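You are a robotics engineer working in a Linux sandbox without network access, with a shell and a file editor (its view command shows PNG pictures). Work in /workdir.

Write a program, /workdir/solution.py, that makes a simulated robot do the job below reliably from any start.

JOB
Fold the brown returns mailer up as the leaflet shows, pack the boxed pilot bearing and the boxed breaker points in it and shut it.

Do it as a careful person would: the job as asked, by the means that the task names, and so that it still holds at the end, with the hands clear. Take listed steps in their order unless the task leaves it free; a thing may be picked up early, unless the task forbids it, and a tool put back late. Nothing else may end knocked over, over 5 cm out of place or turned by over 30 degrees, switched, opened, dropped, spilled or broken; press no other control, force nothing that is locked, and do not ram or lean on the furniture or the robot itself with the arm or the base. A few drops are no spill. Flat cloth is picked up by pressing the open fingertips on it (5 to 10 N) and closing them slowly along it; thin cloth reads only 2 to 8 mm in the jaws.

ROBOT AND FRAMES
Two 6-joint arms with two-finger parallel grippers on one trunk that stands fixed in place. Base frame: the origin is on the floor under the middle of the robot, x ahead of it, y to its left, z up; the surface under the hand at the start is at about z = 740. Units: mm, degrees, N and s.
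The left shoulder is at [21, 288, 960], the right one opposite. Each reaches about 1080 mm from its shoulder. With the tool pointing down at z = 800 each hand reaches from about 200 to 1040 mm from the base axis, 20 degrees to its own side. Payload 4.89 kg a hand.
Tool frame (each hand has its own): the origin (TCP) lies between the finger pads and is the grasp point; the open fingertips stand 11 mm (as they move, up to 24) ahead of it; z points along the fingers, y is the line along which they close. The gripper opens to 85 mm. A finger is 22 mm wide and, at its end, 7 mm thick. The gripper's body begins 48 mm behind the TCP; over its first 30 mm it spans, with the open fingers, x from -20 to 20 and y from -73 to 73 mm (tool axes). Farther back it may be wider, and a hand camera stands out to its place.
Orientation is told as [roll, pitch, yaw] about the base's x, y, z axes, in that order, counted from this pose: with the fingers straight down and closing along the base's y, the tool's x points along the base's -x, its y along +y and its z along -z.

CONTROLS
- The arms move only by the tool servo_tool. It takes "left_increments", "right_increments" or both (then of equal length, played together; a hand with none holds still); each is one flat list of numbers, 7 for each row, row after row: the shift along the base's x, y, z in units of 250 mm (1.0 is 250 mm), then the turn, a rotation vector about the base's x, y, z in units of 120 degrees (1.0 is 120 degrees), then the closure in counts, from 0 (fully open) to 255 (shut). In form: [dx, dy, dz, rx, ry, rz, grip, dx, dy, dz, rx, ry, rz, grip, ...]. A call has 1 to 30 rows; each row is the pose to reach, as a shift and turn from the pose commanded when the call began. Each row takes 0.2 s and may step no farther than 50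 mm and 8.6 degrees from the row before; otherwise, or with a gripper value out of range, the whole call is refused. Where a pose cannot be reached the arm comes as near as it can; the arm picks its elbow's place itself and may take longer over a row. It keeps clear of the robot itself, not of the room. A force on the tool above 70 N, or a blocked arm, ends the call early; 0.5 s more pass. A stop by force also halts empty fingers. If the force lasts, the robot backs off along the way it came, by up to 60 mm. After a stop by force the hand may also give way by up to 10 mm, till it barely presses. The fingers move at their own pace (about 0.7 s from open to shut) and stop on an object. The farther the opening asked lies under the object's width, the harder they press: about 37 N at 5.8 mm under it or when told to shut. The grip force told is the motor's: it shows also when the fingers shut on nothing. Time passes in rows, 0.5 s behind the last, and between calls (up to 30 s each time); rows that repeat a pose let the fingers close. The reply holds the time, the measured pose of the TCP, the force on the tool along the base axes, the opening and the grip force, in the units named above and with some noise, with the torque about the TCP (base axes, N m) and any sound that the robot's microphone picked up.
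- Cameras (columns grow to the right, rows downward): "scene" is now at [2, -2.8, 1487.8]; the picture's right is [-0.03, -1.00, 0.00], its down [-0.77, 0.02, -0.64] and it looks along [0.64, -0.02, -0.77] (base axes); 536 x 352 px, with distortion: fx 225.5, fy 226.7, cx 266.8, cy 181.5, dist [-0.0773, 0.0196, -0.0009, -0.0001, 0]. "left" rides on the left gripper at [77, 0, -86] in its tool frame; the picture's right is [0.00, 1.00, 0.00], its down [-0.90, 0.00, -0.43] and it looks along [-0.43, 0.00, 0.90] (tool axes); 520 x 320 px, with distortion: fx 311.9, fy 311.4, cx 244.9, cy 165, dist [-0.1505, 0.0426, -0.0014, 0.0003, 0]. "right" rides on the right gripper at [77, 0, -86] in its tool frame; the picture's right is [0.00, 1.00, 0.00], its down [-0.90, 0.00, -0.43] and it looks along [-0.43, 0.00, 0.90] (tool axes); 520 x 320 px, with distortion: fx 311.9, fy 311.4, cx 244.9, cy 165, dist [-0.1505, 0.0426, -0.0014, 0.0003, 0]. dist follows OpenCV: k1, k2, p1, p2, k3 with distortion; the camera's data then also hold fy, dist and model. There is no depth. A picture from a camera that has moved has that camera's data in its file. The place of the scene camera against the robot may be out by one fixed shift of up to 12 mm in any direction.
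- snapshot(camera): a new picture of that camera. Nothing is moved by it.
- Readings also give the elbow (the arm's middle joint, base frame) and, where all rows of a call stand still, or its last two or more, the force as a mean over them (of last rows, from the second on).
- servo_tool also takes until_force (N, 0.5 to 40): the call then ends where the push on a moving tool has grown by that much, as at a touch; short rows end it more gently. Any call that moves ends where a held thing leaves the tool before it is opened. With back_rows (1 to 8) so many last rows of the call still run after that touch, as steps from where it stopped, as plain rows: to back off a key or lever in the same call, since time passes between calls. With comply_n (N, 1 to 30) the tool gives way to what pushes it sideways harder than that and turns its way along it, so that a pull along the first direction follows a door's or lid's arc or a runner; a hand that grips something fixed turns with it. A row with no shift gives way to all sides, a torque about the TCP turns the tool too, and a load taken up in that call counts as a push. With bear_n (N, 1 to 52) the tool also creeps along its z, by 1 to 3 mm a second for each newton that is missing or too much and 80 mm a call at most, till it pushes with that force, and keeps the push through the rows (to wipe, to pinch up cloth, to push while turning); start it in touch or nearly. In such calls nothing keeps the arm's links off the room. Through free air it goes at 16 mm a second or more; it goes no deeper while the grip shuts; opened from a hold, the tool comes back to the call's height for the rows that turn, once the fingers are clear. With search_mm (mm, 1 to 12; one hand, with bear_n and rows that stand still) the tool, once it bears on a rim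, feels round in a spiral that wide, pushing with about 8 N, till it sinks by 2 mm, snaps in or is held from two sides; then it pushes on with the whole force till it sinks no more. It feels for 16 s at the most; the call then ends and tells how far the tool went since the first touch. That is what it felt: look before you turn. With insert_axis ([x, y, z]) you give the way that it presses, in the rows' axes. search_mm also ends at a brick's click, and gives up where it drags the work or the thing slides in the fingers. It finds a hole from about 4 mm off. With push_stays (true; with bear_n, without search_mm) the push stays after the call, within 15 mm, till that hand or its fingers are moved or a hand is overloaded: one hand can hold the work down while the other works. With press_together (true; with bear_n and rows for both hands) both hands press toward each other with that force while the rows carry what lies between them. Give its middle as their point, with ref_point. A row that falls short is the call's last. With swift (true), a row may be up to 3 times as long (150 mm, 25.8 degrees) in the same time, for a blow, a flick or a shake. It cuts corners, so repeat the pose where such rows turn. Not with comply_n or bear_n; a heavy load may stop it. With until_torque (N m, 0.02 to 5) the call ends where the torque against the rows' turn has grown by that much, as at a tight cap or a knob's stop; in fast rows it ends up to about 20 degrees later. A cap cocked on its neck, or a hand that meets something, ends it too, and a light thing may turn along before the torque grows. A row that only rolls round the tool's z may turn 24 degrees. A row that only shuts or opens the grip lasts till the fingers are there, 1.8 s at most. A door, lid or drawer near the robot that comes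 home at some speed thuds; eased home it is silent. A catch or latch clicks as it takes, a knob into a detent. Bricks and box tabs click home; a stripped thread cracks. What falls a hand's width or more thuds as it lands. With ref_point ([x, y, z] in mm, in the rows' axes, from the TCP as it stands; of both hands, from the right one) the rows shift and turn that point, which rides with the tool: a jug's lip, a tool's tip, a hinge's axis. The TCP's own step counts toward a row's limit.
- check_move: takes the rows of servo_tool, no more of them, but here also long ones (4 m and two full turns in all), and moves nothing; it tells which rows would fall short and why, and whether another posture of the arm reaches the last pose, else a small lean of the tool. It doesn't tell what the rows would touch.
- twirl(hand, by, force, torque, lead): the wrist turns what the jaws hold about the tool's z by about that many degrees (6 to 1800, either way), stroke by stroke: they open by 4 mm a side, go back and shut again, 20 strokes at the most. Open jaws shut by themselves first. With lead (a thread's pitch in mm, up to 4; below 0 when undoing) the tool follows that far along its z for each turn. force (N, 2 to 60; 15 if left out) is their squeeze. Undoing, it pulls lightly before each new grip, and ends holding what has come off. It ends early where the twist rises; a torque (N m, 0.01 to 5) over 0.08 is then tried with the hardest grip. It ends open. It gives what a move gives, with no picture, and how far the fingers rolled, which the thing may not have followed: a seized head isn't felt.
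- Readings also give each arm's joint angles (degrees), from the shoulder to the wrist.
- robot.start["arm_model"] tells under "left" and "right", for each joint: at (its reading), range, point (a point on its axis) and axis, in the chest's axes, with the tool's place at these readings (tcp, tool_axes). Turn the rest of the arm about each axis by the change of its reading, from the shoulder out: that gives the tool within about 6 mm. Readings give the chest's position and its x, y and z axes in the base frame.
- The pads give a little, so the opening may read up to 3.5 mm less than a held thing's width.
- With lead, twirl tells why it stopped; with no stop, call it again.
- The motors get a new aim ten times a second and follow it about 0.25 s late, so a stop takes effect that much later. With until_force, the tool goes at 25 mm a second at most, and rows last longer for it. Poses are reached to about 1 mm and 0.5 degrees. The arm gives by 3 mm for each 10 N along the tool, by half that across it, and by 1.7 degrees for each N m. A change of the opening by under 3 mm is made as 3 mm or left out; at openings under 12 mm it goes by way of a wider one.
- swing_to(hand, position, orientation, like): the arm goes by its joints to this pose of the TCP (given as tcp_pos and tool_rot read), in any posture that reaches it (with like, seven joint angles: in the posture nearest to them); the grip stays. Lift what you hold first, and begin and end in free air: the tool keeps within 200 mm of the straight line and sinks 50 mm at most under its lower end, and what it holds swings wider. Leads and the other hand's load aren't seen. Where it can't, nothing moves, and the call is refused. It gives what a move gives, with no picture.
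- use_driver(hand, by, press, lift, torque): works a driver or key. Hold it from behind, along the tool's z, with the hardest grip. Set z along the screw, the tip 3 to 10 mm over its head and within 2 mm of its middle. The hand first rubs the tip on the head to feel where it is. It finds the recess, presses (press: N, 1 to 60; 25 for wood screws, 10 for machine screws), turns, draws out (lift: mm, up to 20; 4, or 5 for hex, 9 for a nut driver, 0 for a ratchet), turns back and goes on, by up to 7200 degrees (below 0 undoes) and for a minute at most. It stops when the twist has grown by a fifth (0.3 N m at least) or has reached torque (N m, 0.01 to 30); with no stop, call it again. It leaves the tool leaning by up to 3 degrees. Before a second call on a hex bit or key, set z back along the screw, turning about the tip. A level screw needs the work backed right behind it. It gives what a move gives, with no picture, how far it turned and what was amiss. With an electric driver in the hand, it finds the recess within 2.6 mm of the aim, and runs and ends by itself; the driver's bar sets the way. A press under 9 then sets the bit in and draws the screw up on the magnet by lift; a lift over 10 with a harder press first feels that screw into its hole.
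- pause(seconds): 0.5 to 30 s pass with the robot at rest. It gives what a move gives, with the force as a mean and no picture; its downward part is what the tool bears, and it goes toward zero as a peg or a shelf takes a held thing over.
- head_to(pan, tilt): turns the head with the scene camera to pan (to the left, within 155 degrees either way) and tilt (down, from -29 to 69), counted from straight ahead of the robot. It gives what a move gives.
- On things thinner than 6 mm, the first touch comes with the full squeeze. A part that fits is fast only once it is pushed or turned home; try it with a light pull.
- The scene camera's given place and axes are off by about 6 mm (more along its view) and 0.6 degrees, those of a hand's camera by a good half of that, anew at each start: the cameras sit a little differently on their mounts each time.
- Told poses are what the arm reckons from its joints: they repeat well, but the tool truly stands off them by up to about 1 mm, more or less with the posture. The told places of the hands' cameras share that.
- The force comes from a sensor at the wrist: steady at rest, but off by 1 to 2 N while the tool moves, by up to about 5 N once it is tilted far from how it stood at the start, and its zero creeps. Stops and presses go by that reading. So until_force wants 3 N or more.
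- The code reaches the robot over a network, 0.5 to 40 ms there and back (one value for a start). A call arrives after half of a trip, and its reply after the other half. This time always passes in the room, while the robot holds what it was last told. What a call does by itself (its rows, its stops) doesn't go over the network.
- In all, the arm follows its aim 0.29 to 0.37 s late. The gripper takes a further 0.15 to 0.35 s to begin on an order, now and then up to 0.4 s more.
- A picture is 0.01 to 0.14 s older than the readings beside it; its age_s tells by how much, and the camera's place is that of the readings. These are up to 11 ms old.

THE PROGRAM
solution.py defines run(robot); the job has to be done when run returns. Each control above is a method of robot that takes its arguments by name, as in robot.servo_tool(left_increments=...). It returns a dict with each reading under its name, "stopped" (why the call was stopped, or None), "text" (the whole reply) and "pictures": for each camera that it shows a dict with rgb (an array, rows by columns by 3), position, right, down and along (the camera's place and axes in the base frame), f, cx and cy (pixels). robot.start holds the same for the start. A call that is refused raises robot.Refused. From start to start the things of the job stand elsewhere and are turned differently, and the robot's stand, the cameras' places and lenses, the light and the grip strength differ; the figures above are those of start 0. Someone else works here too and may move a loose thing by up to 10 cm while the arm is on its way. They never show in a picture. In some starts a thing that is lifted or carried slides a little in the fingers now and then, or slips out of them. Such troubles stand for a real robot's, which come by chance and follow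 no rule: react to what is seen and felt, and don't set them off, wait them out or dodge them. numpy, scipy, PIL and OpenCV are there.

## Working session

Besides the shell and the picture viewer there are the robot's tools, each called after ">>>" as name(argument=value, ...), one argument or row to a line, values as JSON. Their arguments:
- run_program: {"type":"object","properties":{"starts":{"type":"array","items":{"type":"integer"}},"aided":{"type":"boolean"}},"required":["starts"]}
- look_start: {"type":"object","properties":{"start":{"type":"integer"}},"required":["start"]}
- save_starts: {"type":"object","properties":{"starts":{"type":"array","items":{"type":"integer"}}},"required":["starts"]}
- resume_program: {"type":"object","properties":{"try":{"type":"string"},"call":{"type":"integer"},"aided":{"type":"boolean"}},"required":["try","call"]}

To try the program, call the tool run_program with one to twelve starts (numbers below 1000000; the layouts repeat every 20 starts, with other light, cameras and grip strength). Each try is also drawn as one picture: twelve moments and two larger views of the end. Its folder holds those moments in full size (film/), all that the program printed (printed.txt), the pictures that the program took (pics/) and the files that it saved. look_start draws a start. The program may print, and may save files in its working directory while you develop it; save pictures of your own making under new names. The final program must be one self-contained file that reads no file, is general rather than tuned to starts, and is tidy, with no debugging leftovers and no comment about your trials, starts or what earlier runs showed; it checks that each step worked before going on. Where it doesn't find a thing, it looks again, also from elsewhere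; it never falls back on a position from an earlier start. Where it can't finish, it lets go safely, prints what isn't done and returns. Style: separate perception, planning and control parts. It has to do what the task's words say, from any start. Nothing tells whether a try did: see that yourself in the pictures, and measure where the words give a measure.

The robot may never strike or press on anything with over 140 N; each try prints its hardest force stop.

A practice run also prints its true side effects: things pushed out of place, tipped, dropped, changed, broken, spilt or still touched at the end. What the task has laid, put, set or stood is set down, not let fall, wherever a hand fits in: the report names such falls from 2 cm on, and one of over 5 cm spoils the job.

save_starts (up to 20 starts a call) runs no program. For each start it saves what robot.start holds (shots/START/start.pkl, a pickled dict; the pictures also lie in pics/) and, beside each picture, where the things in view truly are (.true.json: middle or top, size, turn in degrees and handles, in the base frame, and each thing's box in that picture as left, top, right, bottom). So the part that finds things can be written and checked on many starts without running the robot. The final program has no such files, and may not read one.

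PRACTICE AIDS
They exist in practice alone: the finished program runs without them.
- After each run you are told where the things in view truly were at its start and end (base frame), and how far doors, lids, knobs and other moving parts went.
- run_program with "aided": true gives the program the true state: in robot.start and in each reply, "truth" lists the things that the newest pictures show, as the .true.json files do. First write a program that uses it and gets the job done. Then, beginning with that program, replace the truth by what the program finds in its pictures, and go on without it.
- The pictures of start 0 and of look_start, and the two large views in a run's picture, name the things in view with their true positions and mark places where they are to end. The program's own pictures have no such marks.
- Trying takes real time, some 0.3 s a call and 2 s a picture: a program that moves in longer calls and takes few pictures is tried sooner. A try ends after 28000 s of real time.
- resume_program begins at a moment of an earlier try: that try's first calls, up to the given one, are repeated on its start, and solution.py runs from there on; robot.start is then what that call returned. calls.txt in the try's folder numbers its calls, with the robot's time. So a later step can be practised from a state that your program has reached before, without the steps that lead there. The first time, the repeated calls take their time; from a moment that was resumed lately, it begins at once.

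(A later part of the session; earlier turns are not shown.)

```bash
cd /workdir && cat src/a_geom.py src/b_see.py
```

```text
"""Folds the returns mailer, packs the two boxed parts into it and shuts it."""
import re
from dataclasses import dataclass, field, replace
from functools import cached_property
from itertools import product

import cv2
import numpy as np
from scipy import ndimage
from scipy.optimize import least_squares
from scipy.spatial import KDTree
from scipy.spatial.transform import Rotation

# ======================================================================================
# Geometry (mm and degrees)
# ======================================================================================


def vec(*values):
    return np.array(values, float)


EX, EY, EZ = vec(1, 0, 0), vec(0, 1, 0), vec(0, 0, 1)
TOOL_DOWN = np.diag([-1.0, 1.0, -1.0])
SIDES = {"left": 1, "right": -1}
OTHER = {"left": "right", "right": "left"}
TABLE = 740.0


def unit(v):
    return v / np.linalg.norm(v)


def sind(angle):
    return np.sin(np.radians(angle))


def cosd(angle):
    return np.cos(np.radians(angle))


def wrap(angle, period=360.0):
    return (angle + period / 2) % period - period / 2


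def turn(axis, angle):
    return Rotation.from_rotvec(unit(np.asarray(axis, float)) * np.radians(angle)).as_matrix()


def ramp(value, start, end):
    """0 up to `start`, 1 from `end` on, linear between."""
    return float(np.clip((value - start) / (end - start), 0.0, 1.0))


def sweep(start, end, step):
    """Values from just after `start` up to `end`, at most `step` apart."""
    count = max(1, int(np.ceil(abs(end - start) / step)))
    return np.linspace(start, end, count + 1)[1:]


@dataclass(frozen=True)
class Frame:
    """A place and a set of axes (the columns of `axes`) in the base frame."""

    origin: np.ndarray
    axes: np.ndarray

    @staticmethod
    def flat(x, y, z, yaw):
        return Frame(vec(x, y, z), turn(EZ, yaw))

    @property
    def yaw(self):
        return float(np.degrees(np.arctan2(self.axes[1, 0], self.axes[0, 0])))

    def at(self, *point):
        return self.origin + self.axes @ vec(*point)

    def place(self, points):
        return self.origin + np.asarray(points, float) @ self.axes.T

    def local(self, points):
        return (np.asarray(points, float) - self.origin) @ self.axes

    def near(self, other, distance, angle, period=360.0):
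        close = np.linalg.norm((self.origin - other.origin)[:2]) < distance
        return close and abs(wrap(self.yaw - other.yaw, period)) < angle

    def child(self, origin, axes):
        return Frame(self.place(origin), self.axes @ axes)


@dataclass(frozen=True)
class Pose:
    """A tool pose with the opening of the jaws."""

    position: np.ndarray
    axes: np.ndarray
    opening: float

    def moved(self, shift):
        return replace(self, position=self.position + shift)

    def backed(self, distance):
        return self.moved(-distance * self.axes[:, 2])

    def opened(self, opening):
        return replace(self, opening=opening)


def tool_axes(pointing, camera_side):
    """Tool axes with the fingers along `pointing` and the camera toward `camera_side`."""
    z = unit(pointing)
    x = unit(camera_side - z * (camera_side @ z))
    return np.column_stack([x, np.cross(z, x), z])


def tip_length(opening):
    """How far the fingertips stand ahead of the TCP: the fingers swing on links."""
    return float(np.sqrt(57.5**2 - (opening / 2 - 5.7) ** 2) - 33.1)


def tip_pose(point, axes, opening, x=0.0, y=0.0):
    """The pose that puts the spot (x, y) of the fingertips' plane at `point`."""
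    return Pose(point - axes @ vec(x, y, tip_length(opening)), axes, opening)


# --------------------------------------------------------------------------------------
# The mailer as a tree of hinged panels.  Mailer frame: origin on the table under the
# middle of the floor, X toward the lid, Y to the left.  Panel frame: origin on its
# crease, x from the crease to the free edge, z out of the face that ends up inside.
# --------------------------------------------------------------------------------------

CARD = 3.0
HALF_DEPTH = 51.5
HALF_WIDTH = 88.3
WALL = 63.0
WALL_HALF = 84.9
WALL_TOP = 6.8
INNER_WALL = 60.0
EAR = 45.0
LID = 99.1
LID_HALF = 77.0
WING = 52.5
TUCK = 56.7


@dataclass(frozen=True)
class Panel:
    parent: str
    hinge: tuple
    heading: float
    outline: np.ndarray


def both_halves(half):
    """The outline whose half at y >= 0 is given, from the crease outward."""
    half = np.array(half, float)
    return np.vstack([half * [1, -1], half[::-1]])


def rounded(centre, radius, start, end, count=5):
    return [(centre[0] + radius * cosd(a), centre[1] + radius * sind(a)) for a in np.linspace(start, end, count)]


def build_panels():
    def flipped(points, sign):
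        points = np.array(points, float) * [1, -sign]
        return points if sign < 0 else points[::-1]

    ear = [(0, 1.8), (41, 1.8), (EAR, 5.8), (EAR, 45), (21, 59), (0, 60.5)]
    wing = [(0, 1.8), (8, 2.8), (17, 6.3), (26, 12.3), (35, 20.3), (44, 31.3), (52, 43.3), (WING, 72.3), (0, 90.8)]
    notch = rounded((WALL, 0), 10, 90, 170)
    tuck = [(0, 72)] + rounded((TUCK - 20, 52), 20, 90, 0)
    panels = {
        "floor": Panel("", (0, 0), 0, both_halves([(-HALF_DEPTH, HALF_WIDTH), (HALF_DEPTH, HALF_WIDTH)])),
        "front": Panel("floor", (-HALF_DEPTH, 0), 180, both_halves([(0, WALL_HALF), (WALL, WALL_HALF)] + notch)),
        "back": Panel("floor", (HALF_DEPTH, 0), 0, both_halves([(0, WALL_HALF), (WALL, WALL_HALF)])),
        "lid": Panel("back", (WALL, 0), 0, both_halves([(0, LID_HALF), (LID, LID_HALF)])),
        "tuck": Panel("lid", (LID, 0), 0, both_halves(tuck)),
    }
    for side, s in SIDES.items():
        panels[side + " front ear"] = Panel("front", (0, -s * WALL_HALF), -s * 90, flipped(ear, -s))
        panels[side + " back ear"] = Panel("back", (0, s * WALL_HALF), s * 90, flipped(ear, s))
        panels[side + " wing"] = Panel("lid", (0, s * LID_HALF), s * 90, flipped(wing, s))
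        panels[side + " outer"] = Panel(
            "floor", (0, s * HALF_WIDTH), s * 90, both_halves([(0, HALF_DEPTH), (WALL, HALF_DEPTH)])
        )
        panels[side + " top"] = Panel(side + " outer", (WALL, 0), 0, both_halves([(0, 47.5), (WALL_TOP, 47.5)]))
        panels[side + " inner"] = Panel(side + " top", (WALL_TOP, 0), 0, both_halves([(0, 47.3), (INNER_WALL, 44.5)]))
    return panels


PANELS = build_panels()
SLABS = {name: np.vstack([np.insert(p.outline, 2, z * CARD, axis=1) for z in (-0.5, 0.5)]) for name, p in PANELS.items()}


@dataclass(frozen=True)
class Mailer:
    """Where the mailer lies and how far each crease is folded."""

    frame: Frame
    angles: dict = field(default_factory=dict)

    def angle(self, name):
        return self.angles.get(name, 0.0)

    def folded(self, changes):
        return Mailer(self.frame, {**self.angles, **changes})

    def placed(self, x, y, yaw):
        return Mailer(Frame.flat(x, y, TABLE, yaw), self.angles)

    def outside(self, point):
        """How far a point lies beyond the walls, seen from above; below 0 within them."""
        return float((np.abs(self.frame.local(point)[:2]) - (HALF_DEPTH, HALF_WIDTH)).max())

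    def panel(self, name):
        part = PANELS[name]
        if not part.parent:
            return self.frame.child(vec(0, 0, CARD / 2), np.eye(3))
        c, s = cosd(part.heading), sind(part.heading)
        ca, sa = cosd(self.angle(name)), sind(self.angle(name))
        axes = np.array([[c * ca, -s, -c * sa], [s * ca, c, -s * sa], [sa, 0.0, ca]])
        return self.panel(part.parent).child(vec(*part.hinge, 0), axes)


def rest_angle(folded_to):
    """Where a crease comes to rest after it has been folded so far."""
    return max(0.0, 0.6 * (folded_to - 15.0))


# --------------------------------------------------------------------------------------
# The parts and the table
# --------------------------------------------------------------------------------------


@dataclass(frozen=True)
class Part:
    """A boxed part: its colour and its sizes (length, width, height) on each face."""

    name: str
    colour: str
    stances: tuple


BEARING = Part("boxed pilot bearing", "blue", ((52, 52, 19), (52, 19, 52)))
POINTS = Part("boxed breaker points", "yellow", ((56, 36, 18), (56, 18, 36), (36, 18, 56)))
PARTS = (POINTS, BEARING)


@dataclass(frozen=True)
class Box:
    """A block about the origin of `frame`."""

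    frame: Frame
    size: tuple

    @property
    def corners(self):
        return self.frame.place(np.array(list(product((-0.5, 0.5), repeat=3))) * self.size)


CELL = 5.0
GRID = np.stack(np.meshgrid(np.arange(250, 1150, CELL), np.arange(-650, 651, CELL), TABLE, indexing="ij"), -1)[:, :, 0]


def grid_cell(points):
    return np.clip(np.rint((points - GRID[0, 0])[..., :2] / CELL).astype(int), 0, np.array(GRID.shape[:2]) - 1)


@dataclass(frozen=True)
class Table:
    """The table's front edge, where the leaflet begins, and each grid cell's distance from all that is not table."""

    front: float
    back: float
    room: np.ndarray
from a_geom import *  # dev
# ======================================================================================
# Perception: colours, outlines and the camera mounts
# ======================================================================================

CAMERAS = ("scene", "left", "right")
MOUNT_SPREAD = {"scene": vec(8, 8, 10, 0.6, 0.6, 0.6), "left": vec(3, 3, 4, 0.4, 0.4, 0.4)}
MOUNT_SPREAD["right"] = MOUNT_SPREAD["left"]
GLARE = 197


def sample(image, pixels, blank=0):
    """The image's values at the given (column, row) places, `blank` outside it."""
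    column, row = np.moveaxis(np.rint(np.clip(pixels, -9, 9999)).astype(int), -1, 0)
    inside = (row >= 0) & (row < image.shape[0]) & (column >= 0) & (column < image.shape[1])
    return np.where(inside, image[row * inside, column * inside], blank)


class Picture:
    """A picture with its pixels sorted by colour.  `kind` is +1 on card, -1 on the table and 0 elsewhere."""

    def __init__(self, camera, data, mounts):
        self.camera, self.mounts = camera, mounts
        axes = np.column_stack([data["right"], data["down"], data["along"]]).astype(float)
        self.told = Frame(vec(*data["position"]), axes)
        self.focal, self.centre, self.lens = vec(data["f"], data["fy"]), vec(data["cx"], data["cy"]), vec(*data["dist"])
        self.rgb = np.asarray(data["rgb"], np.float32)
        self.smooth = cv2.GaussianBlur(self.rgb, (0, 0), 0.8)
        logs = np.log(self.smooth + 4.0)
        self.tint = logs[..., ::2] - logs[..., 1:2]

    def sort(self, table_tint):
        """Sort the pixels by how their red and blue shares differ from those of the table."""
        level = self.smooth[..., 0]
        for radius in (0.14, 0.1, 0.1):
            near = (np.abs(self.tint - table_tint) < radius).all(-1) & (level < GLARE)
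            if near.mean() > 0.03:
                table_tint = np.median(self.tint[near], axis=0)
        red, blue = np.moveaxis(self.tint - table_tint, -1, 0)
        plain = (blue > -0.36) & (blue < 0.15)
        card = (plain & (red > 0.16) & (level > 48)) | (level > GLARE)
        table = plain & ~card & (np.abs(red) < 0.18) & (self.smooth[..., 1] > 14)
        self.kind = card.astype(np.int8) - table.astype(np.int8)
        self.colours = {"yellow": (level > 30) & (blue < -0.36), "blue": (self.smooth[..., 2] > 30) & (blue > 0.4)}
        self.hidden = np.zeros(level.shape, bool)
        return self

    def hide_fingers(self, tool):
        """Blank out the fingers of the hand that carries the camera."""
        inner, tip = tool.opening / 2 - 2, tip_length(tool.opening) + 3
        corners = [(x, y, tip) for x in (-14, 14) for y in (inner, inner + 14)]
        corners += [(x, y, -45) for x in (-20, 20) for y in (inner, inner + 36)]
        for side in (-1, 1):
            self.hidden |= self.cover([Frame(tool.position, tool.axes).place(np.array(corners) * [1, side, 1])])
        self.kind[self.hidden] = 0

    def keep_to(self, table):
        """Trust the colour of card only in front of the table top: the floor and the leaflet look much the same."""
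        x, y, _ = np.moveaxis(self.on_level(np.dstack(np.indices(self.kind.shape)[::-1]), TABLE), -1, 0)
        self.kind[(self.kind > 0) & ((x < table.front + 10) | (x > table.back) | (np.abs(y) > 560))] = 0

    def cover(self, solids):
        """The pixels that these convex solids, each given by its corners, cover."""
        mask = np.zeros(self.kind.shape, np.uint8)
        for corners in solids:
            pixels = np.clip(self.project(corners), -3000, 3000)
            cv2.fillConvexPoly(mask, cv2.convexHull((pixels * 8).astype(np.int32)), 1, shift=3)
        return mask > 0

    @property
    def frame(self):
        mount = self.mounts[self.camera]
        return self.told.child(mount[:3], Rotation.from_rotvec(mount[3:], degrees=True).as_matrix())

    def project(self, points):
        local = self.frame.local(points)
        flat = local[..., :2] / np.maximum(local[..., 2:], 15.0)
        x, y = np.moveaxis(flat, -1, 0)
        k1, k2, p1, p2, k3 = self.lens
        r2 = np.minimum(x * x + y * y, 4.0)
        skew = np.stack([2 * p1 * x * y + p2 * (r2 + 2 * x * x), p1 * (r2 + 2 * y * y) + 2 * p2 * x * y], -1)
        return (flat * (1 + r2 * (k1 + r2 * (k2 + r2 * k3)))[..., None] + skew) * self.focal + self.centre

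    def on_level(self, pixels, height):
        """The points at this height that are seen at `pixels`."""
        lens = np.array([[self.focal[0], 0, self.centre[0]], [0, self.focal[1], self.centre[1]], [0, 0, 1]])
        flat = cv2.undistortPoints(np.reshape(pixels, (-1, 1, 2)).astype(float), lens, self.lens)[:, 0]
        rays = np.insert(flat, 2, 1.0, axis=1) @ self.frame.axes.T
        points = self.frame.origin + rays * (height - self.frame.origin[2]) / np.minimum(rays[:, 2:], -0.01)
        return points.reshape(*np.shape(pixels)[:-1], 3)

    @cached_property
    def edges(self):
        """Where card meets table, to a fraction of a pixel, with the normals that point to the table."""
        card = (self.kind > 0).astype(np.uint8)
        soft = cv2.GaussianBlur(card.astype(np.float32), (0, 0), 1.3)
        rows, columns = np.nonzero(card > cv2.erode(card, cv2.getStructuringElement(cv2.MORPH_CROSS, (3, 3))))
        normals = -np.column_stack([cv2.Sobel(soft, -1, *order)[rows, columns] for order in ((1, 0), (0, 1))])
        normals /= np.maximum(np.linalg.norm(normals, axis=1, keepdims=True), 1e-6)
        points = np.column_stack([columns, rows]) + 0.5 * normals
        clean = np.ones(len(points), bool)
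        for distance in (2.5, 3.5):
            clean &= sample(self.kind, points - distance * normals) > 0
            clean &= sample(self.kind, points + distance * normals) < 0
        points, normals = points[clean], normals[clean]
        steps = np.linspace(-3, 3, 13)
        columns, rows = np.moveaxis(points[:, None] + steps[:, None] * normals[:, None], -1, 0)
        profile = np.stack([ndimage.map_coordinates(self.rgb[..., c], [rows, columns], order=1) for c in range(3)], -1)
        contrast = profile[:, :1] - profile[:, -1:]
        share = ((profile - profile[:, -1:]) * contrast).sum(-1) / np.maximum((contrast**2).sum(-1), 1.0)
        shift = 0.5 * (np.clip(share, 0, 1).sum(1) - 0.5) - 3.0
        return points + shift[:, None] * normals, normals


# --------------------------------------------------------------------------------------
# The mailer's outline in pictures
# --------------------------------------------------------------------------------------


def rim_samples(outline, spacing=6.0):
    """Points along a counter-clockwise outline, and their outward normals."""
    points, normals = [], []
    for a, b in zip(outline, np.roll(outline, -1, axis=0)):
        count = int(np.linalg.norm(b - a) / spacing + 0.5)
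        points += [(*(a + (b - a) * (k + 0.5) / count), 0) for k in range(count)]
        normals += [unit(vec(b[1] - a[1], a[0] - b[0], 0)) for _ in range(count)]
    return np.array(points), np.array(normals)


RIMS = {name: rim_samples(panel.outline) for name, panel in PANELS.items()}


def rims(mailer):
    """The rim points of all panels with the normals of the rim and of the face there."""
    parts = []
    for name, (points, normals) in RIMS.items():
        panel = mailer.panel(name)
        parts.append((panel.place(points), normals @ panel.axes.T, np.tile(panel.axes[:, 2], (len(points), 1))))
    return [np.vstack(column) for column in zip(*parts)]


def silhouette(mailer, picture):
    return picture.cover([mailer.panel(name).place(slab) for name, slab in SLABS.items()])


def coverage(mailer, pictures):
    """How much more card than table the mailer would cover, in square millimetres."""
    total = 0.0
    for picture in pictures:
        scale = np.linalg.norm(mailer.frame.origin - picture.frame.origin) / picture.focal[0]
        total += picture.kind[silhouette(mailer, picture)].sum(dtype=int) * scale**2
    return total


class Outline:
    """Those rim points of the mailer that form its outline in one picture."""

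    def __init__(self, mailer, picture):
        points, normals, faces = rims(mailer)
        sight = picture.frame.origin - points
        corner = -np.sign((sight * normals).sum(1) * (sight * faces).sum(1))[:, None]
        points = points + corner * faces * CARD / 2
        pixels = picture.project(points)
        across = (picture.project(points + np.cross(faces, normals)) - pixels)[:, ::-1] * [1, -1]
        across *= np.sign(((picture.project(points + normals + corner * faces) - pixels) * across).sum(1))[:, None]
        across /= np.maximum(np.linalg.norm(across, axis=1, keepdims=True), 1e-9)
        depth = picture.frame.local(points)[:, 2]
        self.index = np.flatnonzero(~sample(silhouette(mailer, picture), pixels + 2.5 * across, True) & (depth > 40))
        self.picture, self.corner = picture, corner[self.index]
        self.points, self.pixels, self.across = points[self.index], pixels[self.index], across[self.index]
        self.scale = picture.focal[0] / depth[self.index]

    def pair(self, reach):
        """Give each point its nearest edge, weighted down where that lies over `reach` millimetres off."""
        points, normals = self.picture.edges
        self.goal, self.weight = self.pixels, np.zeros(len(self.pixels))
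        if len(points) and len(self.pixels):
            _, nearest = KDTree(np.hstack([points, 10 * normals])).query(np.hstack([self.pixels, 10 * self.across]))
            self.goal = points[nearest]
            gap = (np.linalg.norm(self.goal - self.pixels, axis=1) - 0.4) / np.maximum(reach * self.scale, 0.8)
            alike = (normals[nearest] * self.across).sum(1) > 0.8
            self.weight = alike * np.clip(1 - (gap / 2) ** 2, 0, 1)
        return self

    def errors(self, points, faces, bloom):
        pixels = self.picture.project(points[self.index] + self.corner * faces[self.index] * CARD / 2)
        return self.weight * (((pixels - self.goal) * self.across).sum(1) + bloom)

    def votes(self):
        """How many points lie on an edge, and how many have table within or card beyond them."""
        reach = (2.5 + 2.5 * self.scale)[:, None] * self.across
        wrong = (sample(self.picture.kind, self.pixels - reach) < 0) | (sample(self.picture.kind, self.pixels + reach) > 0)
        right = self.pair(1.5).weight > 0.3
        return right.sum(), (wrong & ~right).sum()


def fit_mailer(guess, pictures, creases=(), cameras=()):
    """Move the mailer, the named creases and the named cameras till the outlines lie on the edges."""
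    mounts = pictures[0].mounts
    spread = np.concatenate(
        [vec(30, 30, 15), np.full(len(creases), 12.0), np.full(len(pictures), 0.3), *[MOUNT_SPREAD[c] for c in cameras]]
    )

    def apply(values):
        pose, bends, blooms, errors = np.split(values * spread, np.cumsum([3, len(creases), len(pictures)]))
        mounts.update(zip(cameras, errors.reshape(-1, 6)))
        frame = Frame.flat(*guess.frame.origin + vec(*pose[:2], 0), guess.frame.yaw + pose[2])
        return Mailer(frame, guess.angles).folded({c: guess.angle(c) + b for c, b in zip(creases, bends)}), blooms

    def errors(values, outlines):
        mailer, blooms = apply(values)
        points, _, faces = rims(mailer)
        return np.concatenate([values] + [o.errors(points, faces, bloom) for o, bloom in zip(outlines, blooms)])

    values = np.concatenate([np.zeros(len(spread) - 6 * len(cameras)), *[mounts[camera] for camera in cameras]]) / spread
    for reach in (14, 10, 7, 5, 3.5, 2.5, 1.5, 1.5):
        outlines = [Outline(apply(values)[0], picture).pair(reach) for picture in pictures]
        now = errors(values, outlines)
        slopes = np.column_stack([errors(values + d, outlines) - now for d in 0.01 * np.eye(len(values))]) / 0.01
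        values = values - np.linalg.lstsq(slopes, now, rcond=None)[0]
    return apply(values)[0]


def calibrate(by_hands, by_scene, pictures):
    """Settle the camera mounts on the flat mailer, given where the hand cameras and the scene camera place it."""
    scene = next(picture for picture in pictures if picture.camera == "scene")
    scene.mounts["scene"][:3] += (by_hands.frame.origin - by_scene.frame.origin) @ scene.told.axes
    return fit_mailer(by_hands, pictures, cameras=CAMERAS)


def agreement(mailer, pictures):
    """The share of the visible outline that the pictures bear out; 0 if little of it is seen."""
    right, wrong = np.sum([Outline(mailer, picture).votes() for picture in pictures], axis=0)
    return right / (right + wrong) if right >= 25 else 0.0


def scan_crease(mailer, name, angles, pictures):
    """The mailer with one crease at whichever of these angles covers most card, if that is clearly more."""
    best = max((mailer.folded({name: angle}) for angle in angles), key=lambda option: coverage(option, pictures))
    log('      scan', name, best.angle(name), round(coverage(best, pictures) - coverage(mailer, pictures)))  # dev
    return best if coverage(best, pictures) > coverage(mailer, pictures) + 400 else mailer


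def search_mailer(guess, pictures, shift, swing):
    """The best place for the mailer's shape within `shift` millimetres and `swing` degrees of the guess."""
    steps = np.arange(-shift, shift + 1, 12.0)
    offsets = np.stack(np.meshgrid(steps, steps, [0.0]), -1).reshape(-1, 1, 3)
    turns = np.arange(-swing, swing + 1, 6.0)
    scores = np.zeros((len(turns), len(offsets)))
    for row, angle in zip(scores, turns):
        mailer = Mailer(Frame.flat(*guess.frame.origin, guess.frame.yaw + angle), guess.angles)
        for picture in pictures:
            outline = Outline(mailer, picture)
            points, outward = outline.points[::3], outline.across[::3] @ picture.frame.axes[:, :2].T
            for side in (-1, 1):
                row -= side * sample(picture.kind, picture.project(points + side * 11 * outward + offsets)).sum(1)
    best_turn, best_offset = np.unravel_index(scores.argmax(), scores.shape)
    frame = Frame.flat(*guess.frame.origin + offsets[best_offset, 0], guess.frame.yaw + turns[best_turn])
    return Mailer(frame, guess.angles)


def locate_mailer(guess, pictures, creases=(), shift=132.0, swing=48.0):
    """The mailer where the pictures show it, near the guess or farther off; None if they do not."""
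    near = fit_mailer(guess, pictures, creases)
    share = agreement(near, pictures)
    if share < 0.8:
        far = fit_mailer(search_mailer(guess, pictures, shift, swing), pictures, creases)
        if agreement(far, pictures) > share + 0.05:
            near, share = far, agreement(far, pictures)
    log('      share %.2f' % share, [tuple(map(int, Outline(near, p).votes())) for p in pictures])  # dev
    return near if share > 0.55 else None


# --------------------------------------------------------------------------------------
# The boxed parts and the table
# --------------------------------------------------------------------------------------

COMPASS = np.array([(cosd(a), sind(a)) for a in range(0, 360, 10)]).T


def fit_part(part, hull, picture, level):
    """The resting pose of the part that best fills the hull of pixels, and the misfit in millimetres."""
    seen = (hull @ COMPASS).max(0) + 0.3
    middle = picture.on_level(hull.mean(0), level + 10)
    scale = np.linalg.norm(middle - picture.frame.origin) / picture.focal[0]

    def errors(values, size):
        box = Box(Frame.flat(*values[:2], level + size[2] / 2, values[2]), size)
        return scale * ((picture.project(box.corners) @ COMPASS).max(0) - seen + values[3])

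    fits = []
    for penalty, size in zip((0.0, 0.3, 0.3), part.stances):
        for yaw in (0, 45, 90, 135):
            bounds = (vec(-np.inf, -np.inf, -np.inf, -1.5), vec(np.inf, np.inf, np.inf, 1.5))
            fit = least_squares(errors, vec(*middle[:2], yaw, 0), bounds=bounds, loss="soft_l1", args=(size,), max_nfev=25)
            box = Box(Frame.flat(*fit.x[:2], level + size[2] / 2, fit.x[2]), size)
            fits.append((np.abs(fit.fun).mean() + penalty * max(scale, 1.0), box))
    misfit, box = min(fits, key=lambda fit: fit[0])
    return box, misfit / max(scale, 1.0)


def find_part(part, picture, mailer):
    """The part as it lies on the table or on the mailer's flaps, or None if the picture does not show it."""
    carton = ndimage.binary_dilation(silhouette(mailer, picture), iterations=2)
    coloured = picture.colours[part.colour] & ~picture.hidden
    mask = coloured
    if part.colour == "yellow":
        # In glare the yellow box is as pale as the card.
        mask = ndimage.binary_opening(coloured | ((picture.kind > 0) & ~carton), iterations=1)
        mask &= ~ndimage.binary_dilation(ndimage.binary_fill_holes(ndimage.binary_dilation(picture.colours["blue"], iterations=2)))
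    count, labels = cv2.connectedComponents(ndimage.binary_dilation(mask, iterations=1).astype(np.uint8))
    found = []
    for label in np.flatnonzero(np.bincount(labels[mask], minlength=count) > 30):
        hull = cv2.convexHull(np.argwhere(mask & (labels == label))[:, ::-1].astype(np.int32))[:, 0]
        place = picture.on_level(hull.mean(0), TABLE + 10)
        area = cv2.contourArea(hull) * (np.linalg.norm(place - picture.frame.origin) / picture.focal[0]) ** 2
        inside = cv2.fillConvexPoly(np.zeros(mask.shape, np.uint8), hull, 1) > 0
        ring = ndimage.binary_dilation(inside, iterations=6) & ~ndimage.binary_dilation(inside, iterations=3)
        if 500 < area < 6500 and ((picture.kind < 0) | carton)[ring].mean() > 0.55:
            box, misfit = fit_part(part, hull.astype(float), picture, TABLE)
            if misfit < 2.0:
                found.append((misfit - coloured[inside].mean(), box))
    return min(found, key=lambda entry: entry[0])[1] if found else None


def map_table(picture, mailer):
    """The free table top, taking the mailer and small loose things for free."""
    free = (picture.kind < 0) | ndimage.binary_dilation(silhouette(mailer, picture), iterations=3)
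    free = ndimage.binary_fill_holes(ndimage.binary_closing(free, iterations=2))
    cells, bare = sample(free, picture.project(GRID), False), sample(picture.kind, picture.project(GRID)) < 0
    x, y = GRID[:, 0, 0], GRID[0, :, 1]
    front = np.median(x[ndimage.binary_opening(bare).argmax(0)][np.abs(y) < 400])
    cells &= (x >= front)[:, None]
    blocked = ~cells & (x > front + 200)[:, None]
    back = np.percentile(np.where(blocked.any(0), x[blocked.argmax(0)], x[-1])[np.abs(y) < 130], 10)
    return Table(front, back, ndimage.distance_transform_edt(np.pad(cells, 1))[1:-1, 1:-1] * CELL)


class Eyes:
    """The three cameras, with what is known of the errors of their mounts."""

    def __init__(self, robot, hands):
        self.robot, self.hands, self.table = robot, hands, None
        self.mounts = {camera: np.zeros(6) for camera in CAMERAS}
        first = Picture("scene", robot.start["pictures"]["scene"], self.mounts)
        ahead = GRID[(np.abs(GRID[..., 0] - 660) < 130) & (np.abs(GRID[..., 1]) < 500)]
        self.table_tint = vec(*[np.nanmedian(sample(first.tint[..., c], first.project(ahead), np.nan)) for c in (0, 1)])

    def take(self, *cameras):
        pictures = []
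        for camera in cameras:
            data = self.robot.snapshot(camera=camera)["pictures"][camera]
            picture = Picture(camera, data, self.mounts).sort(self.table_tint)
            if camera in SIDES:
                picture.hide_fingers(self.hands.measured(camera))
            if self.table:
                picture.keep_to(self.table)
            pictures.append(picture)
        return pictures
```

```bash
cd /workdir && cat src/c_plan.py src/d_control.py
```

```text
from a_geom import *  # dev
# ======================================================================================
# Planning: tool paths from the mailer's geometry
# ======================================================================================

SHUT = 0.0
PAD_HALF = 11.0
PAD_THICK = 7.0
LIFT_OPENING = 60.0
ITEM_TIP_HEIGHT = 5.5
CAMERA_PLACE = vec(77, 0, -86)
CAMERA_TILT = 25.5
FRONT_CORNER, REAR_CORNER = 125.0, 62.0


def view_pose(target, out, tilt, distance):
    """The open hand with its camera `distance` from the target, `tilt` off the vertical toward `out`."""
    axes = tool_axes(-EZ * cosd(tilt - CAMERA_TILT) - out * sind(tilt - CAMERA_TILT), out)
    return Pose(target + distance * (EZ * cosd(tilt) + out * sind(tilt)) - axes @ CAMERA_PLACE, axes, 85.0)


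def survey_poses(mailer, hand):
    """Two views of the flat mailer, a quarter turn apart, from which a camera's mount can be told."""
    middle, out = mailer.frame.at(70, 0, 0), SIDES[hand] * EY
    return view_pose(middle + 140 * out, -EX, 25, 340), view_pose(middle * [1, 0.5, 1] + 40 * out, out, 33, 470)


def peek_pose(mailer, hand):
    """Looking into the open box from above."""
    return view_pose(mailer.frame.at(0, 0, 20), mailer.frame.axes @ vec(-cosd(30), SIDES[hand] * sind(30), 0), 12, 350)


def watch_pose(mailer, hand, bearing=FRONT_CORNER):
    """Clear of the mailer in any state, and looking at it from a corner on the hand's own side."""
    out = mailer.frame.axes @ vec(cosd(bearing), SIDES[hand] * sind(bearing), 0)
    return view_pose(mailer.frame.at(10, SIDES[hand] * 15, 40), out, 42, 400)


# --------------------------------------------------------------------------------------
# Room on the table
# --------------------------------------------------------------------------------------


def stations(table):
    """How far ahead the mailer is to lie while flat, while its back wall is raised, and from then on."""
    flat = min(table.back - 285, max(560, table.front + 135))
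    return flat, min(flat, max(540, table.front + 45)), max(570, table.front + 70)


def drag_path(mailer, x):
    """Places that take the flat mailer to the middle and turn it straight where it is farthest from the leaflet."""
    (x0, y0, _), yaw = mailer.frame.origin, mailer.frame.yaw
    shares = np.linspace(0, 1, 13)[1:]
    legs = [(ramp(s, 0, 0.6), ramp(s, 0.3, 1)) if x < x0 else (ramp(s, 0.3, 1), ramp(s, 0, 0.6)) for s in shares]
    return [mailer.placed(x0 + (x - x0) * shift, y0 * (1 - shift), yaw * (1 - swing)) for shift, swing in legs]


def work_area(mailer, table):
    """For each grid cell, its distance from all that the mailer and the low hands will sweep over."""
    flat, near, work = stations(table)
    places = [mailer, *drag_path(mailer, flat), mailer.placed(near, 0, 0)]
    shapes = [m.panel(name).place(slab) for m in places for name, slab in SLABS.items()]
    shapes += [Box(Frame.flat(x, 0, TABLE, 0), size).corners for x, size in ((work, (90, 740, 1)), (work + 50, (400, 480, 1)))]
    free = np.ones(GRID.shape[:2], np.uint8)
    for corners in shapes:
        cv2.fillConvexPoly(free, cv2.convexHull(grid_cell(corners)[:, ::-1].astype(np.int32)), 0)
    return ndimage.distance_transform_edt(free) * CELL


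def parking_spot(box, area, table, others):
    """The nearest free spot on the part's own side that lies well outside the work area."""
    good = (area > 60) & (table.room > 70) & (GRID[..., 0] < 800) & (GRID[..., 1] * box.frame.origin[1] > 0)
    for other in others:
        good &= np.linalg.norm(GRID - other.frame.origin, axis=-1) > 110
    spots = GRID[good]
    return spots[np.linalg.norm(spots - box.frame.origin, axis=1).argmin()] if len(spots) else None


# --------------------------------------------------------------------------------------
# Poses on the mailer
# --------------------------------------------------------------------------------------


def drag_pose(mailer, hand, height):
    """The shut fingertips flat over the hand's own side flap."""
    s = SIDES[hand]
    return tip_pose(mailer.frame.at(0, s * 122, CARD + height), tool_axes(-EZ, s * mailer.frame.axes[:, 1]), SHUT)


def drag_stroke(mailer, x):
    """The first stretch of the drag path, and the longer one for the fingertips, which creep on the card."""

    def place(m):
        return vec(*m.frame.origin[:2], m.frame.yaw)

    stretch = [m for m in drag_path(mailer, x) if m.frame.near(mailer.frame, 110, 32)]
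    return stretch[-1], [mailer.placed(*place(mailer) + 1.15 * (place(m) - place(mailer))) for m in stretch]


def grip_pose(panel, point, slant, opening, camera_side):
    """Jaws astride a panel with the fingertips at `point` of it (once they are shut).

    The fingers come from the panel's free edge, slanted toward its +y by `slant`;
    the camera lies on the side of the panel's y that `camera_side` (+1 or -1) gives.
    """
    outward = panel.axes @ vec(cosd(slant), sind(slant), 0)
    across = panel.axes @ vec(-sind(slant), cosd(slant), 0)
    axes = tool_axes(-outward, camera_side * across)
    return tip_pose(panel.at(*point, 0), axes, SHUT).opened(opening)


def edge_pose(mailer, name, point, angle, camera_side):
    """The far pad of the open jaws against the edge of a flap that is raised by `angle`."""
    outward, along, up = mailer.folded({name: 0.0}).panel(name).axes.T
    lean = 4.0 + 0.5 * angle
    axes = tool_axes(-up * cosd(lean) - outward * sind(lean), camera_side * along)
    far = np.sign(axes[:, 1] @ outward) * LIFT_OPENING / 2
    return tip_pose(mailer.folded({name: angle}).panel(name).at(*point, -CARD / 2), axes, LIFT_OPENING, y=far)


@dataclass(frozen=True)
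class EdgeLift:
    """Raising a flat flap by the friction of one pad on its edge."""

    beside: Pose
    bite: list
    lift: list
    release: list


def edge_lift(mailer, name, length, along, camera_side, top, bite):
    def pose(radius, angle):
        return edge_pose(mailer, name, (radius, along), angle, camera_side)

    rest = rest_angle(top)
    return EdgeLift(
        beside=pose(length + 9, 0).moved(-1.0 * EZ),
        bite=[pose(length - bite, 0).moved(-0.5 * EZ)],
        lift=[pose(length - bite, angle) for angle in sweep(0, top, 5)],
        release=[pose(length - bite * ramp(a, rest, top), a) for a in sweep(top, rest, 8)] + [pose(length + 8, rest)],
    )


def pin_pose(mailer, hand, point):
    """Open fingers on the flat card, one behind the other, the hand leaning to its own side."""
    away = SIDES[hand] * mailer.frame.axes[:, 1]
    axes = tool_axes(-EZ * cosd(22) - away * sind(22), away)
    return tip_pose(mailer.frame.at(*point, CARD), axes, 85.0, x=PAD_HALF)


def front_grip(mailer, hand, angle, opening=SHUT, slant=25.0):
    s = SIDES[hand]
    return grip_pose(mailer.folded({"front": angle}).panel("front"), (36, -s * 32), -s * slant, opening, -s)


def back_ear_grip(mailer, hand, wall, ear, opening=SHUT):
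    s = SIDES[hand]
    panel = mailer.folded({"back": wall, hand + " back ear": ear}).panel(hand + " back ear")
    return grip_pose(panel, (22, -s * 32), -s * 52, opening, s)


def overfold_grip(mailer, hand, wall):
    """The ear grip while the back wall is folded past upright; near the floor the ear bends backward."""
    return back_ear_grip(mailer, hand, wall, -np.interp(wall, (135, 143.5, 148.5, 155, 160, 170), (0, 13, 24, 34, 41, 56)))


def side_axes(mailer, side, lean, swing=0.0):
    """The hand leaning out to one side and swung toward the lid, its camera toward the front."""
    forward, left, up = mailer.frame.axes.T
    away = SIDES[side] * left * cosd(swing) + forward * sind(swing)
    return tool_axes(-up * cosd(lean) - away * sind(lean), -forward)


def touch_pose(point, normal, axes):
    """The shut fingertips, in line with `point`, just touching a face that looks along `normal`."""
    reach = PAD_HALF * abs(axes[:, 0] @ normal) + PAD_THICK * abs(axes[:, 1] @ normal)
    return tip_pose(point + reach * normal, axes, SHUT)


def ear_pose(mailer, side, wall, angle):
    """The shut fingertips low on the outer face of an ear that is folded by `angle`."""
    end = 1 if wall == "back" else -1
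    name = f"{side} {wall} ear"
    panel = mailer.folded({name: angle}).panel(name)
    point = panel.at(32, -SIDES[side] * end * 12, -CARD / 2)
    point[2] = max(point[2], mailer.frame.origin[2] + 15)
    lean = np.interp(angle, (40, 130), (55, 40))
    swing = np.interp(angle, (-40, 30, 140), (30, 5, -30) if wall == "back" else (-30, -5, 20))
    return touch_pose(point, -panel.axes[:, 2], side_axes(mailer, side, lean, swing))


def ear_push(mailer, side, wall):
    """Poses that come down behind an ear, fold it nearly flat and leave it."""
    push = [ear_pose(mailer, side, wall, a) for a in np.linspace(-48 if wall == "back" else -20, 172, 18)]
    leave = [ear_pose(mailer, side, wall, a) for a in np.linspace(150, 62, 5)]
    return [push[0].backed(60)] + push, leave + [leave[-1].backed(60)]


def wall_nudge(mailer, side):
    """Poses that set the back wall upright from behind."""
    axes = side_axes(mailer, side, 60, 30)

    def pose(angle):
        panel = mailer.folded({"back": angle}).panel("back")
        return touch_pose(panel.at(42, SIDES[side] * 68, -CARD / 2), -panel.axes[:, 2], axes)

    return [pose(55).backed(70), pose(55), pose(97), pose(75), pose(75).backed(70)]


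def side_pose(mailer, side, y, z, lean, opening=SHUT):
    """The tip of the inner finger at (y, z) from a side wall's crease; the jaws close across that wall."""
    s = SIDES[side]
    axes = side_axes(mailer, side, lean)
    return tip_pose(mailer.frame.at(-5, s * (HALF_WIDTH + y), z), axes, opening, y=-s * opening / 2)


def tipped(mailer, side, angle):
    """The mailer rolled about the far edge of its floor, so that `side` comes off the table."""
    frame, s = mailer.frame, SIDES[side]
    edge, roll = frame.at(0, -s * HALF_WIDTH, 0), turn(frame.axes[:, 0], s * angle)
    return Mailer(Frame(edge + roll @ (frame.origin - edge), roll @ frame.axes), mailer.angles)


@dataclass(frozen=True)
class SideRoll:
    """Raising a side flap, rolling it over the ears and squeezing it into a double wall."""

    beside: list
    under: list
    start: list
    over: list
    astride: list
    squeeze: list
    leave: list


def side_roll(mailer, side):
    def pose(y, z, lean=0.0, opening=SHUT):
        return side_pose(mailer, side, y, z, lean, opening)

    def raising(angle):
        lean = np.interp(angle, (20, 90), (50, 25))
        return pose(112 * cosd(angle) + 8 * sind(angle), 1.5 + 112 * sind(angle) - 8 * cosd(angle), lean)

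    def bending(angle):
        lean = np.interp(angle, (0, 75), (25, 0))
        return pose(-3 - 38 * sind(angle) + 8 * cosd(angle), 64.5 + 38 * cosd(angle) + 8 * sind(angle), lean)

    astride = [(-36, 76, 10, 66), (-36, 70, 20, 60), (-36, 66, 20, 50), (-36, 50, 12, 44), (-34, 32, 0, 38)]
    astride += [(-25.5, 32, 0, 28), (-25.5, 13, 0, 28)]
    return SideRoll(
        beside=[pose(170, 80, 50), pose(150, 9, 50)],
        under=[pose(112, 9, 50)],
        start=[raising(25)],
        over=[raising(a) for a in sweep(25, 90, 7)] + [bending(a) for a in sweep(0, 75, 10)],
        astride=[pose(-36, 80, 0, w) for w in (*sweep(0, 66, 8), 66, 66)] + [pose(*values) for values in astride],
        squeeze=[pose(2.0 - w, 13, 0, w) for w in (24, 20, 16, 12)] + [pose(-8.4, 13, 0, 10).opened(SHUT)],
        leave=[pose(-15.4, 13, 0, 24)] * 3 + [pose(-15.4, 84, 0, 24)],
    )


def rim_pose(mailer, side, along=0.0):
    """The shut fingertips on top of a double wall."""
    return side_pose(mailer, side, -WALL_TOP / 2, WALL + CARD, 0).moved(along * mailer.frame.axes[:, 0])


def side_grip(mailer, hand, opening=SHUT):
    """Jaws astride the hand's own double wall, leaning to the front, clear of the wing."""
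    forward, _, up = mailer.frame.axes.T
    axes = tool_axes(-up * cosd(25) + forward * sind(25), -forward)
    return tip_pose(mailer.frame.at(-14, SIDES[hand] * (HALF_WIDTH - WALL_TOP / 2), 43), axes, 10.0).opened(opening)


def tuck_grip(mailer, hand, lid, tuck, opening=SHUT):
    """Jaws on the tuck flap, from its free edge."""
    return grip_pose(mailer.folded({"lid": lid, "tuck": tuck}).panel("tuck"), (24, 0), 0, opening, SIDES[hand])


def wing_pose(mailer, side, angle):
    """The shut fingertips on the outer face of a wing that is folded by `angle`."""
    name = side + " wing"
    panel = mailer.folded({name: angle}).panel(name)
    swing = np.interp(angle, (-30, 30, 130), (25, 0, -26))
    return touch_pose(panel.at(38, -SIDES[side] * 58, -CARD / 2), -panel.axes[:, 2], side_axes(mailer, side, 58, swing))


def wing_push(mailer, side, top=180.0):
    """Poses that come in behind a wing, fold it flat onto the lid and leave it."""
    push = [wing_pose(mailer, side, a) for a in np.linspace(-25, top, 18)]
    leave = [wing_pose(mailer, side, a) for a in np.linspace(160, 66, 5)]
    return [push[0].backed(50)] + push, leave + [leave[-1].backed(50)]


def ridge_pose(mailer, hand, lid, tuck, lean, opening, reach=None):
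    """Open jaws over the ridge between lid and tuck flap, leaning to the front by `lean`.

    The rear fingertip lies on the lid, `reach` from the ridge, or else where the other one meets the flap.
    """
    forward, left, up = mailer.frame.axes.T
    axes = tool_axes(-up * cosd(lean) + forward * sind(lean), SIDES[hand] * left)
    rear, front = lid - lean, lean + 180.0 - lid - tuck
    if reach is None:
        across = opening - CARD / 2 * (1 / cosd(rear) + 1 / cosd(front))
        reach = across / (sind(rear) / cosd(rear) + sind(front) / cosd(front)) / cosd(rear)
    panel = mailer.folded({"back": 90.0, "lid": lid}).panel("lid")
    spot = panel.at(LID - reach, -SIDES[hand] * 30, -CARD / 2)
    return tip_pose(spot, axes, opening, y=np.sign(axes[:, 1] @ forward) * opening / 2)


def rim_pin(mailer, hand):
    """The shut fingertips on the outer edge of the hand's own double wall, leaning out of the lid's way."""
    s = SIDES[hand]
    _, left, up = mailer.frame.axes.T
    axes = tool_axes(-up * cosd(28) - s * left * sind(28), s * left)
    return tip_pose(mailer.frame.at(-10, s * (HALF_WIDTH + CARD / 2), WALL + CARD), axes, SHUT, x=-4.0)


@dataclass(frozen=True)
class LidPath:
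    """Taking the ridge between the jaws, steering the tuck flap behind the front wall and pressing the lid home."""

    catch: list
    steer: list
    home: list


def lid_path(mailer, hand, extra=0.0):
    """`extra` folds the tuck flap farther in while it passes the rim."""
    catch = [(-14, 58, -30, 85, 25), (15, 58, -30, 85, 25), (32, 58, -30, 85, 25), (34, 58, -22, 70), (39, 80, -10, 62)]
    steer = [(44, 102, 4, 55), (49, 116, 13, 47), (54, 118, 18, 43), (59, 118, 22, 40), (65, 114, 26, 36)]
    steer = [(lid, tuck + extra, lean, opening - extra / 3) for lid, tuck, lean, opening in steer]
    home = [(70, 100, 24, 60, 28), (80, 95, 12, 60, 28), (88, 90, 5, 60, 28), (93, 90, 5, 60, 28), (96, 90, 5, 60, 28)]
    return LidPath(*[[ridge_pose(mailer, hand, *values) for values in course] for course in (catch, steer, home)])


# --------------------------------------------------------------------------------------
# Poses on the parts
# --------------------------------------------------------------------------------------


def part_grip(box, hand):
    """Open jaws astride a part's width, the camera as nearly toward the robot as its shape allows."""
    length, width, _ = box.size
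    best = 180 - SIDES[hand] * 15
    heading = best + wrap(box.frame.yaw - best, 90 if length == width else 180)
    axes = tool_axes(-EZ, vec(cosd(heading), sind(heading), 0))
    return tip_pose(vec(*box.frame.origin[:2], TABLE + ITEM_TIP_HEIGHT), axes, width).opened(min(width + 30, 85.0))


def part_rest(mailer, side, width):
    """A held part on its lower edge in the half of the box across from `side`, to which the hand leans."""
    s = SIDES[side]
    offset, tilt = np.interp(width, (36, 52), (40, 26)), np.interp(width, (36, 52), (20, 14))
    edge = mailer.frame.at(0, -s * (offset - width / 2), CARD)
    return tip_pose(edge, side_axes(mailer, side, tilt), width, y=s * width / 2).backed(ITEM_TIP_HEIGHT).opened(SHUT)
from a_geom import *  # dev
# ======================================================================================
# Control: the two hands
# ======================================================================================


class Trouble(Exception):
    """A step did not go as planned."""


def blend(a, b, share):
    rotation = Rotation.from_matrix(b.axes @ a.axes.T).as_rotvec()
    return Pose(
        a.position + (b.position - a.position) * share,
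        Rotation.from_rotvec(rotation * share).as_matrix() @ a.axes,
        a.opening + (b.opening - a.opening) * share,
    )


def turn_between(a, b):
    return float(np.degrees(Rotation.from_matrix(b.axes @ a.axes.T).magnitude()))


class Hands:
    """Plays tool paths.  `pose` is where each hand is meant to be, `aim` what the robot was last told."""

    ROWS_PER_CALL = 30

    def __init__(self, robot):
        self.robot = robot
        self.reading = robot.start
        self.pose = {hand: self.measured(hand) for hand in SIDES}
        self.aim = dict(self.pose)
        self.clicks = 0

    def measured(self, hand):
        axes = Rotation.from_euler("xyz", self.reading[hand + "_tool_rot"], degrees=True).as_matrix() @ TOOL_DOWN
        return Pose(vec(*self.reading[hand + "_tcp_pos"]), axes, min(85.0, self.width(hand)))

    def width(self, hand):
        return float(self.reading[hand + "_grip_width"])

    def force(self, hand):
        return vec(*self.reading[hand + "_wrist_force"])

    def move(self, paths, step=45.0, twist=8.0, settle=0, **options):
        """Take each hand through its poses, in step with the other; False if a touch ended the move."""
        rows = self._rows(paths, step, twist)
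        rows += rows[-1:] * settle
        interruptions = 0
        while rows:
            batch = rows[: self.ROWS_PER_CALL]
            stopped = self._play(batch, options)
            if not stopped:
                rows = rows[len(batch) :]
            elif "left the tool" in stopped and interruptions < 4:
                # Flaps that spring about between the jaws count as lost; real losses show in the checks.
                interruptions += 1
                done = int(re.search(r"row (\d+)", stopped).group(1)) - 1
                rest = rows[max(done, 0) :]
                rows = self._rows({hand: [row[hand] for row in rest] for hand in paths}, step, twist)
            elif "until_force" in options:
                return False
            else:
                raise Trouble(f"a move was cut short ({stopped})")
        return True

    def _rows(self, paths, step, twist):
        rows, last = [], {hand: self.pose[hand] for hand in paths}
        for index in range(max(len(path) for path in paths.values())):
            goal = {hand: path[min(index, len(path) - 1)] for hand, path in paths.items()}
            need = max(
                max(np.linalg.norm(goal[h].position - last[h].position) / step, turn_between(last[h], goal[h]) / twist)
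                for h in paths
            )
            count = max(1, int(np.ceil(need)))
            rows += [{h: blend(last[h], goal[h], (k + 1) / count) for h in paths} for k in range(count)]
            last = goal
        return rows

    def _play(self, rows, options):
        moving = list(rows[0])
        held = {hand: self.pose[hand] for hand in SIDES if hand not in moving and self.aim[hand] is not self.pose[hand]}
        rows = [{**held, **row} for row in rows]
        increments = {hand + "_increments": self._increments(hand, [row[hand] for row in rows]) for hand in rows[0]}
        self.reading = self.robot.servo_tool(**increments, **options)
        self.pose.update(rows[-1])
        self.aim.update(rows[-1])
        self.clicks += "click" in str(self.reading.get("heard"))
        stopped = self.reading["stopped"]
        astray = [h for h in moving if np.linalg.norm(self.measured(h).position - self.pose[h].position) > 20]
        if stopped or astray or "short" in self.reading["text"]: log("  !!", stopped, astray, [l for l in self.reading["text"].split("\n") if "short" in l])  # dev
        heard(self.reading)  # dev
        for hand in SIDES:
            if stopped or f"{hand} hand out of reach" in self.reading["text"]:
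                self.aim[hand] = self.measured(hand).opened(self.pose[hand].opening)
                if hand in moving:
                    self.pose[hand] = self.aim[hand]
        return stopped or ("pose not reached" if astray else None)

    def _increments(self, hand, poses):
        start, numbers = self.aim[hand], []
        for pose in poses:
            rotation = Rotation.from_matrix(pose.axes @ start.axes.T).as_rotvec(degrees=True)
            closure = int(round(np.clip(255 * (1 - pose.opening / 85.0), 0, 255)))
            numbers += [*map(float, (pose.position - start.position) / 250), *map(float, rotation / 120), closure]
        return numbers

    def go(self, hand, *poses, **options):
        return self.move({hand: list(poses)}, **options)

    def jaws(self, opening, *hands):
        self.move({hand: [self.pose[hand].opened(opening)] for hand in hands}, settle=1)

    def wait(self, seconds):
        """Hold still: a crease takes its set with time."""
        self.reading = self.robot.pause(seconds=seconds)

    def touch(self, hand, shift, force=4.0):
        """Shift the hand until it meets something; True if it did."""
        return not self.go(hand, self.pose[hand].moved(shift), step=5.0, until_force=force)
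```

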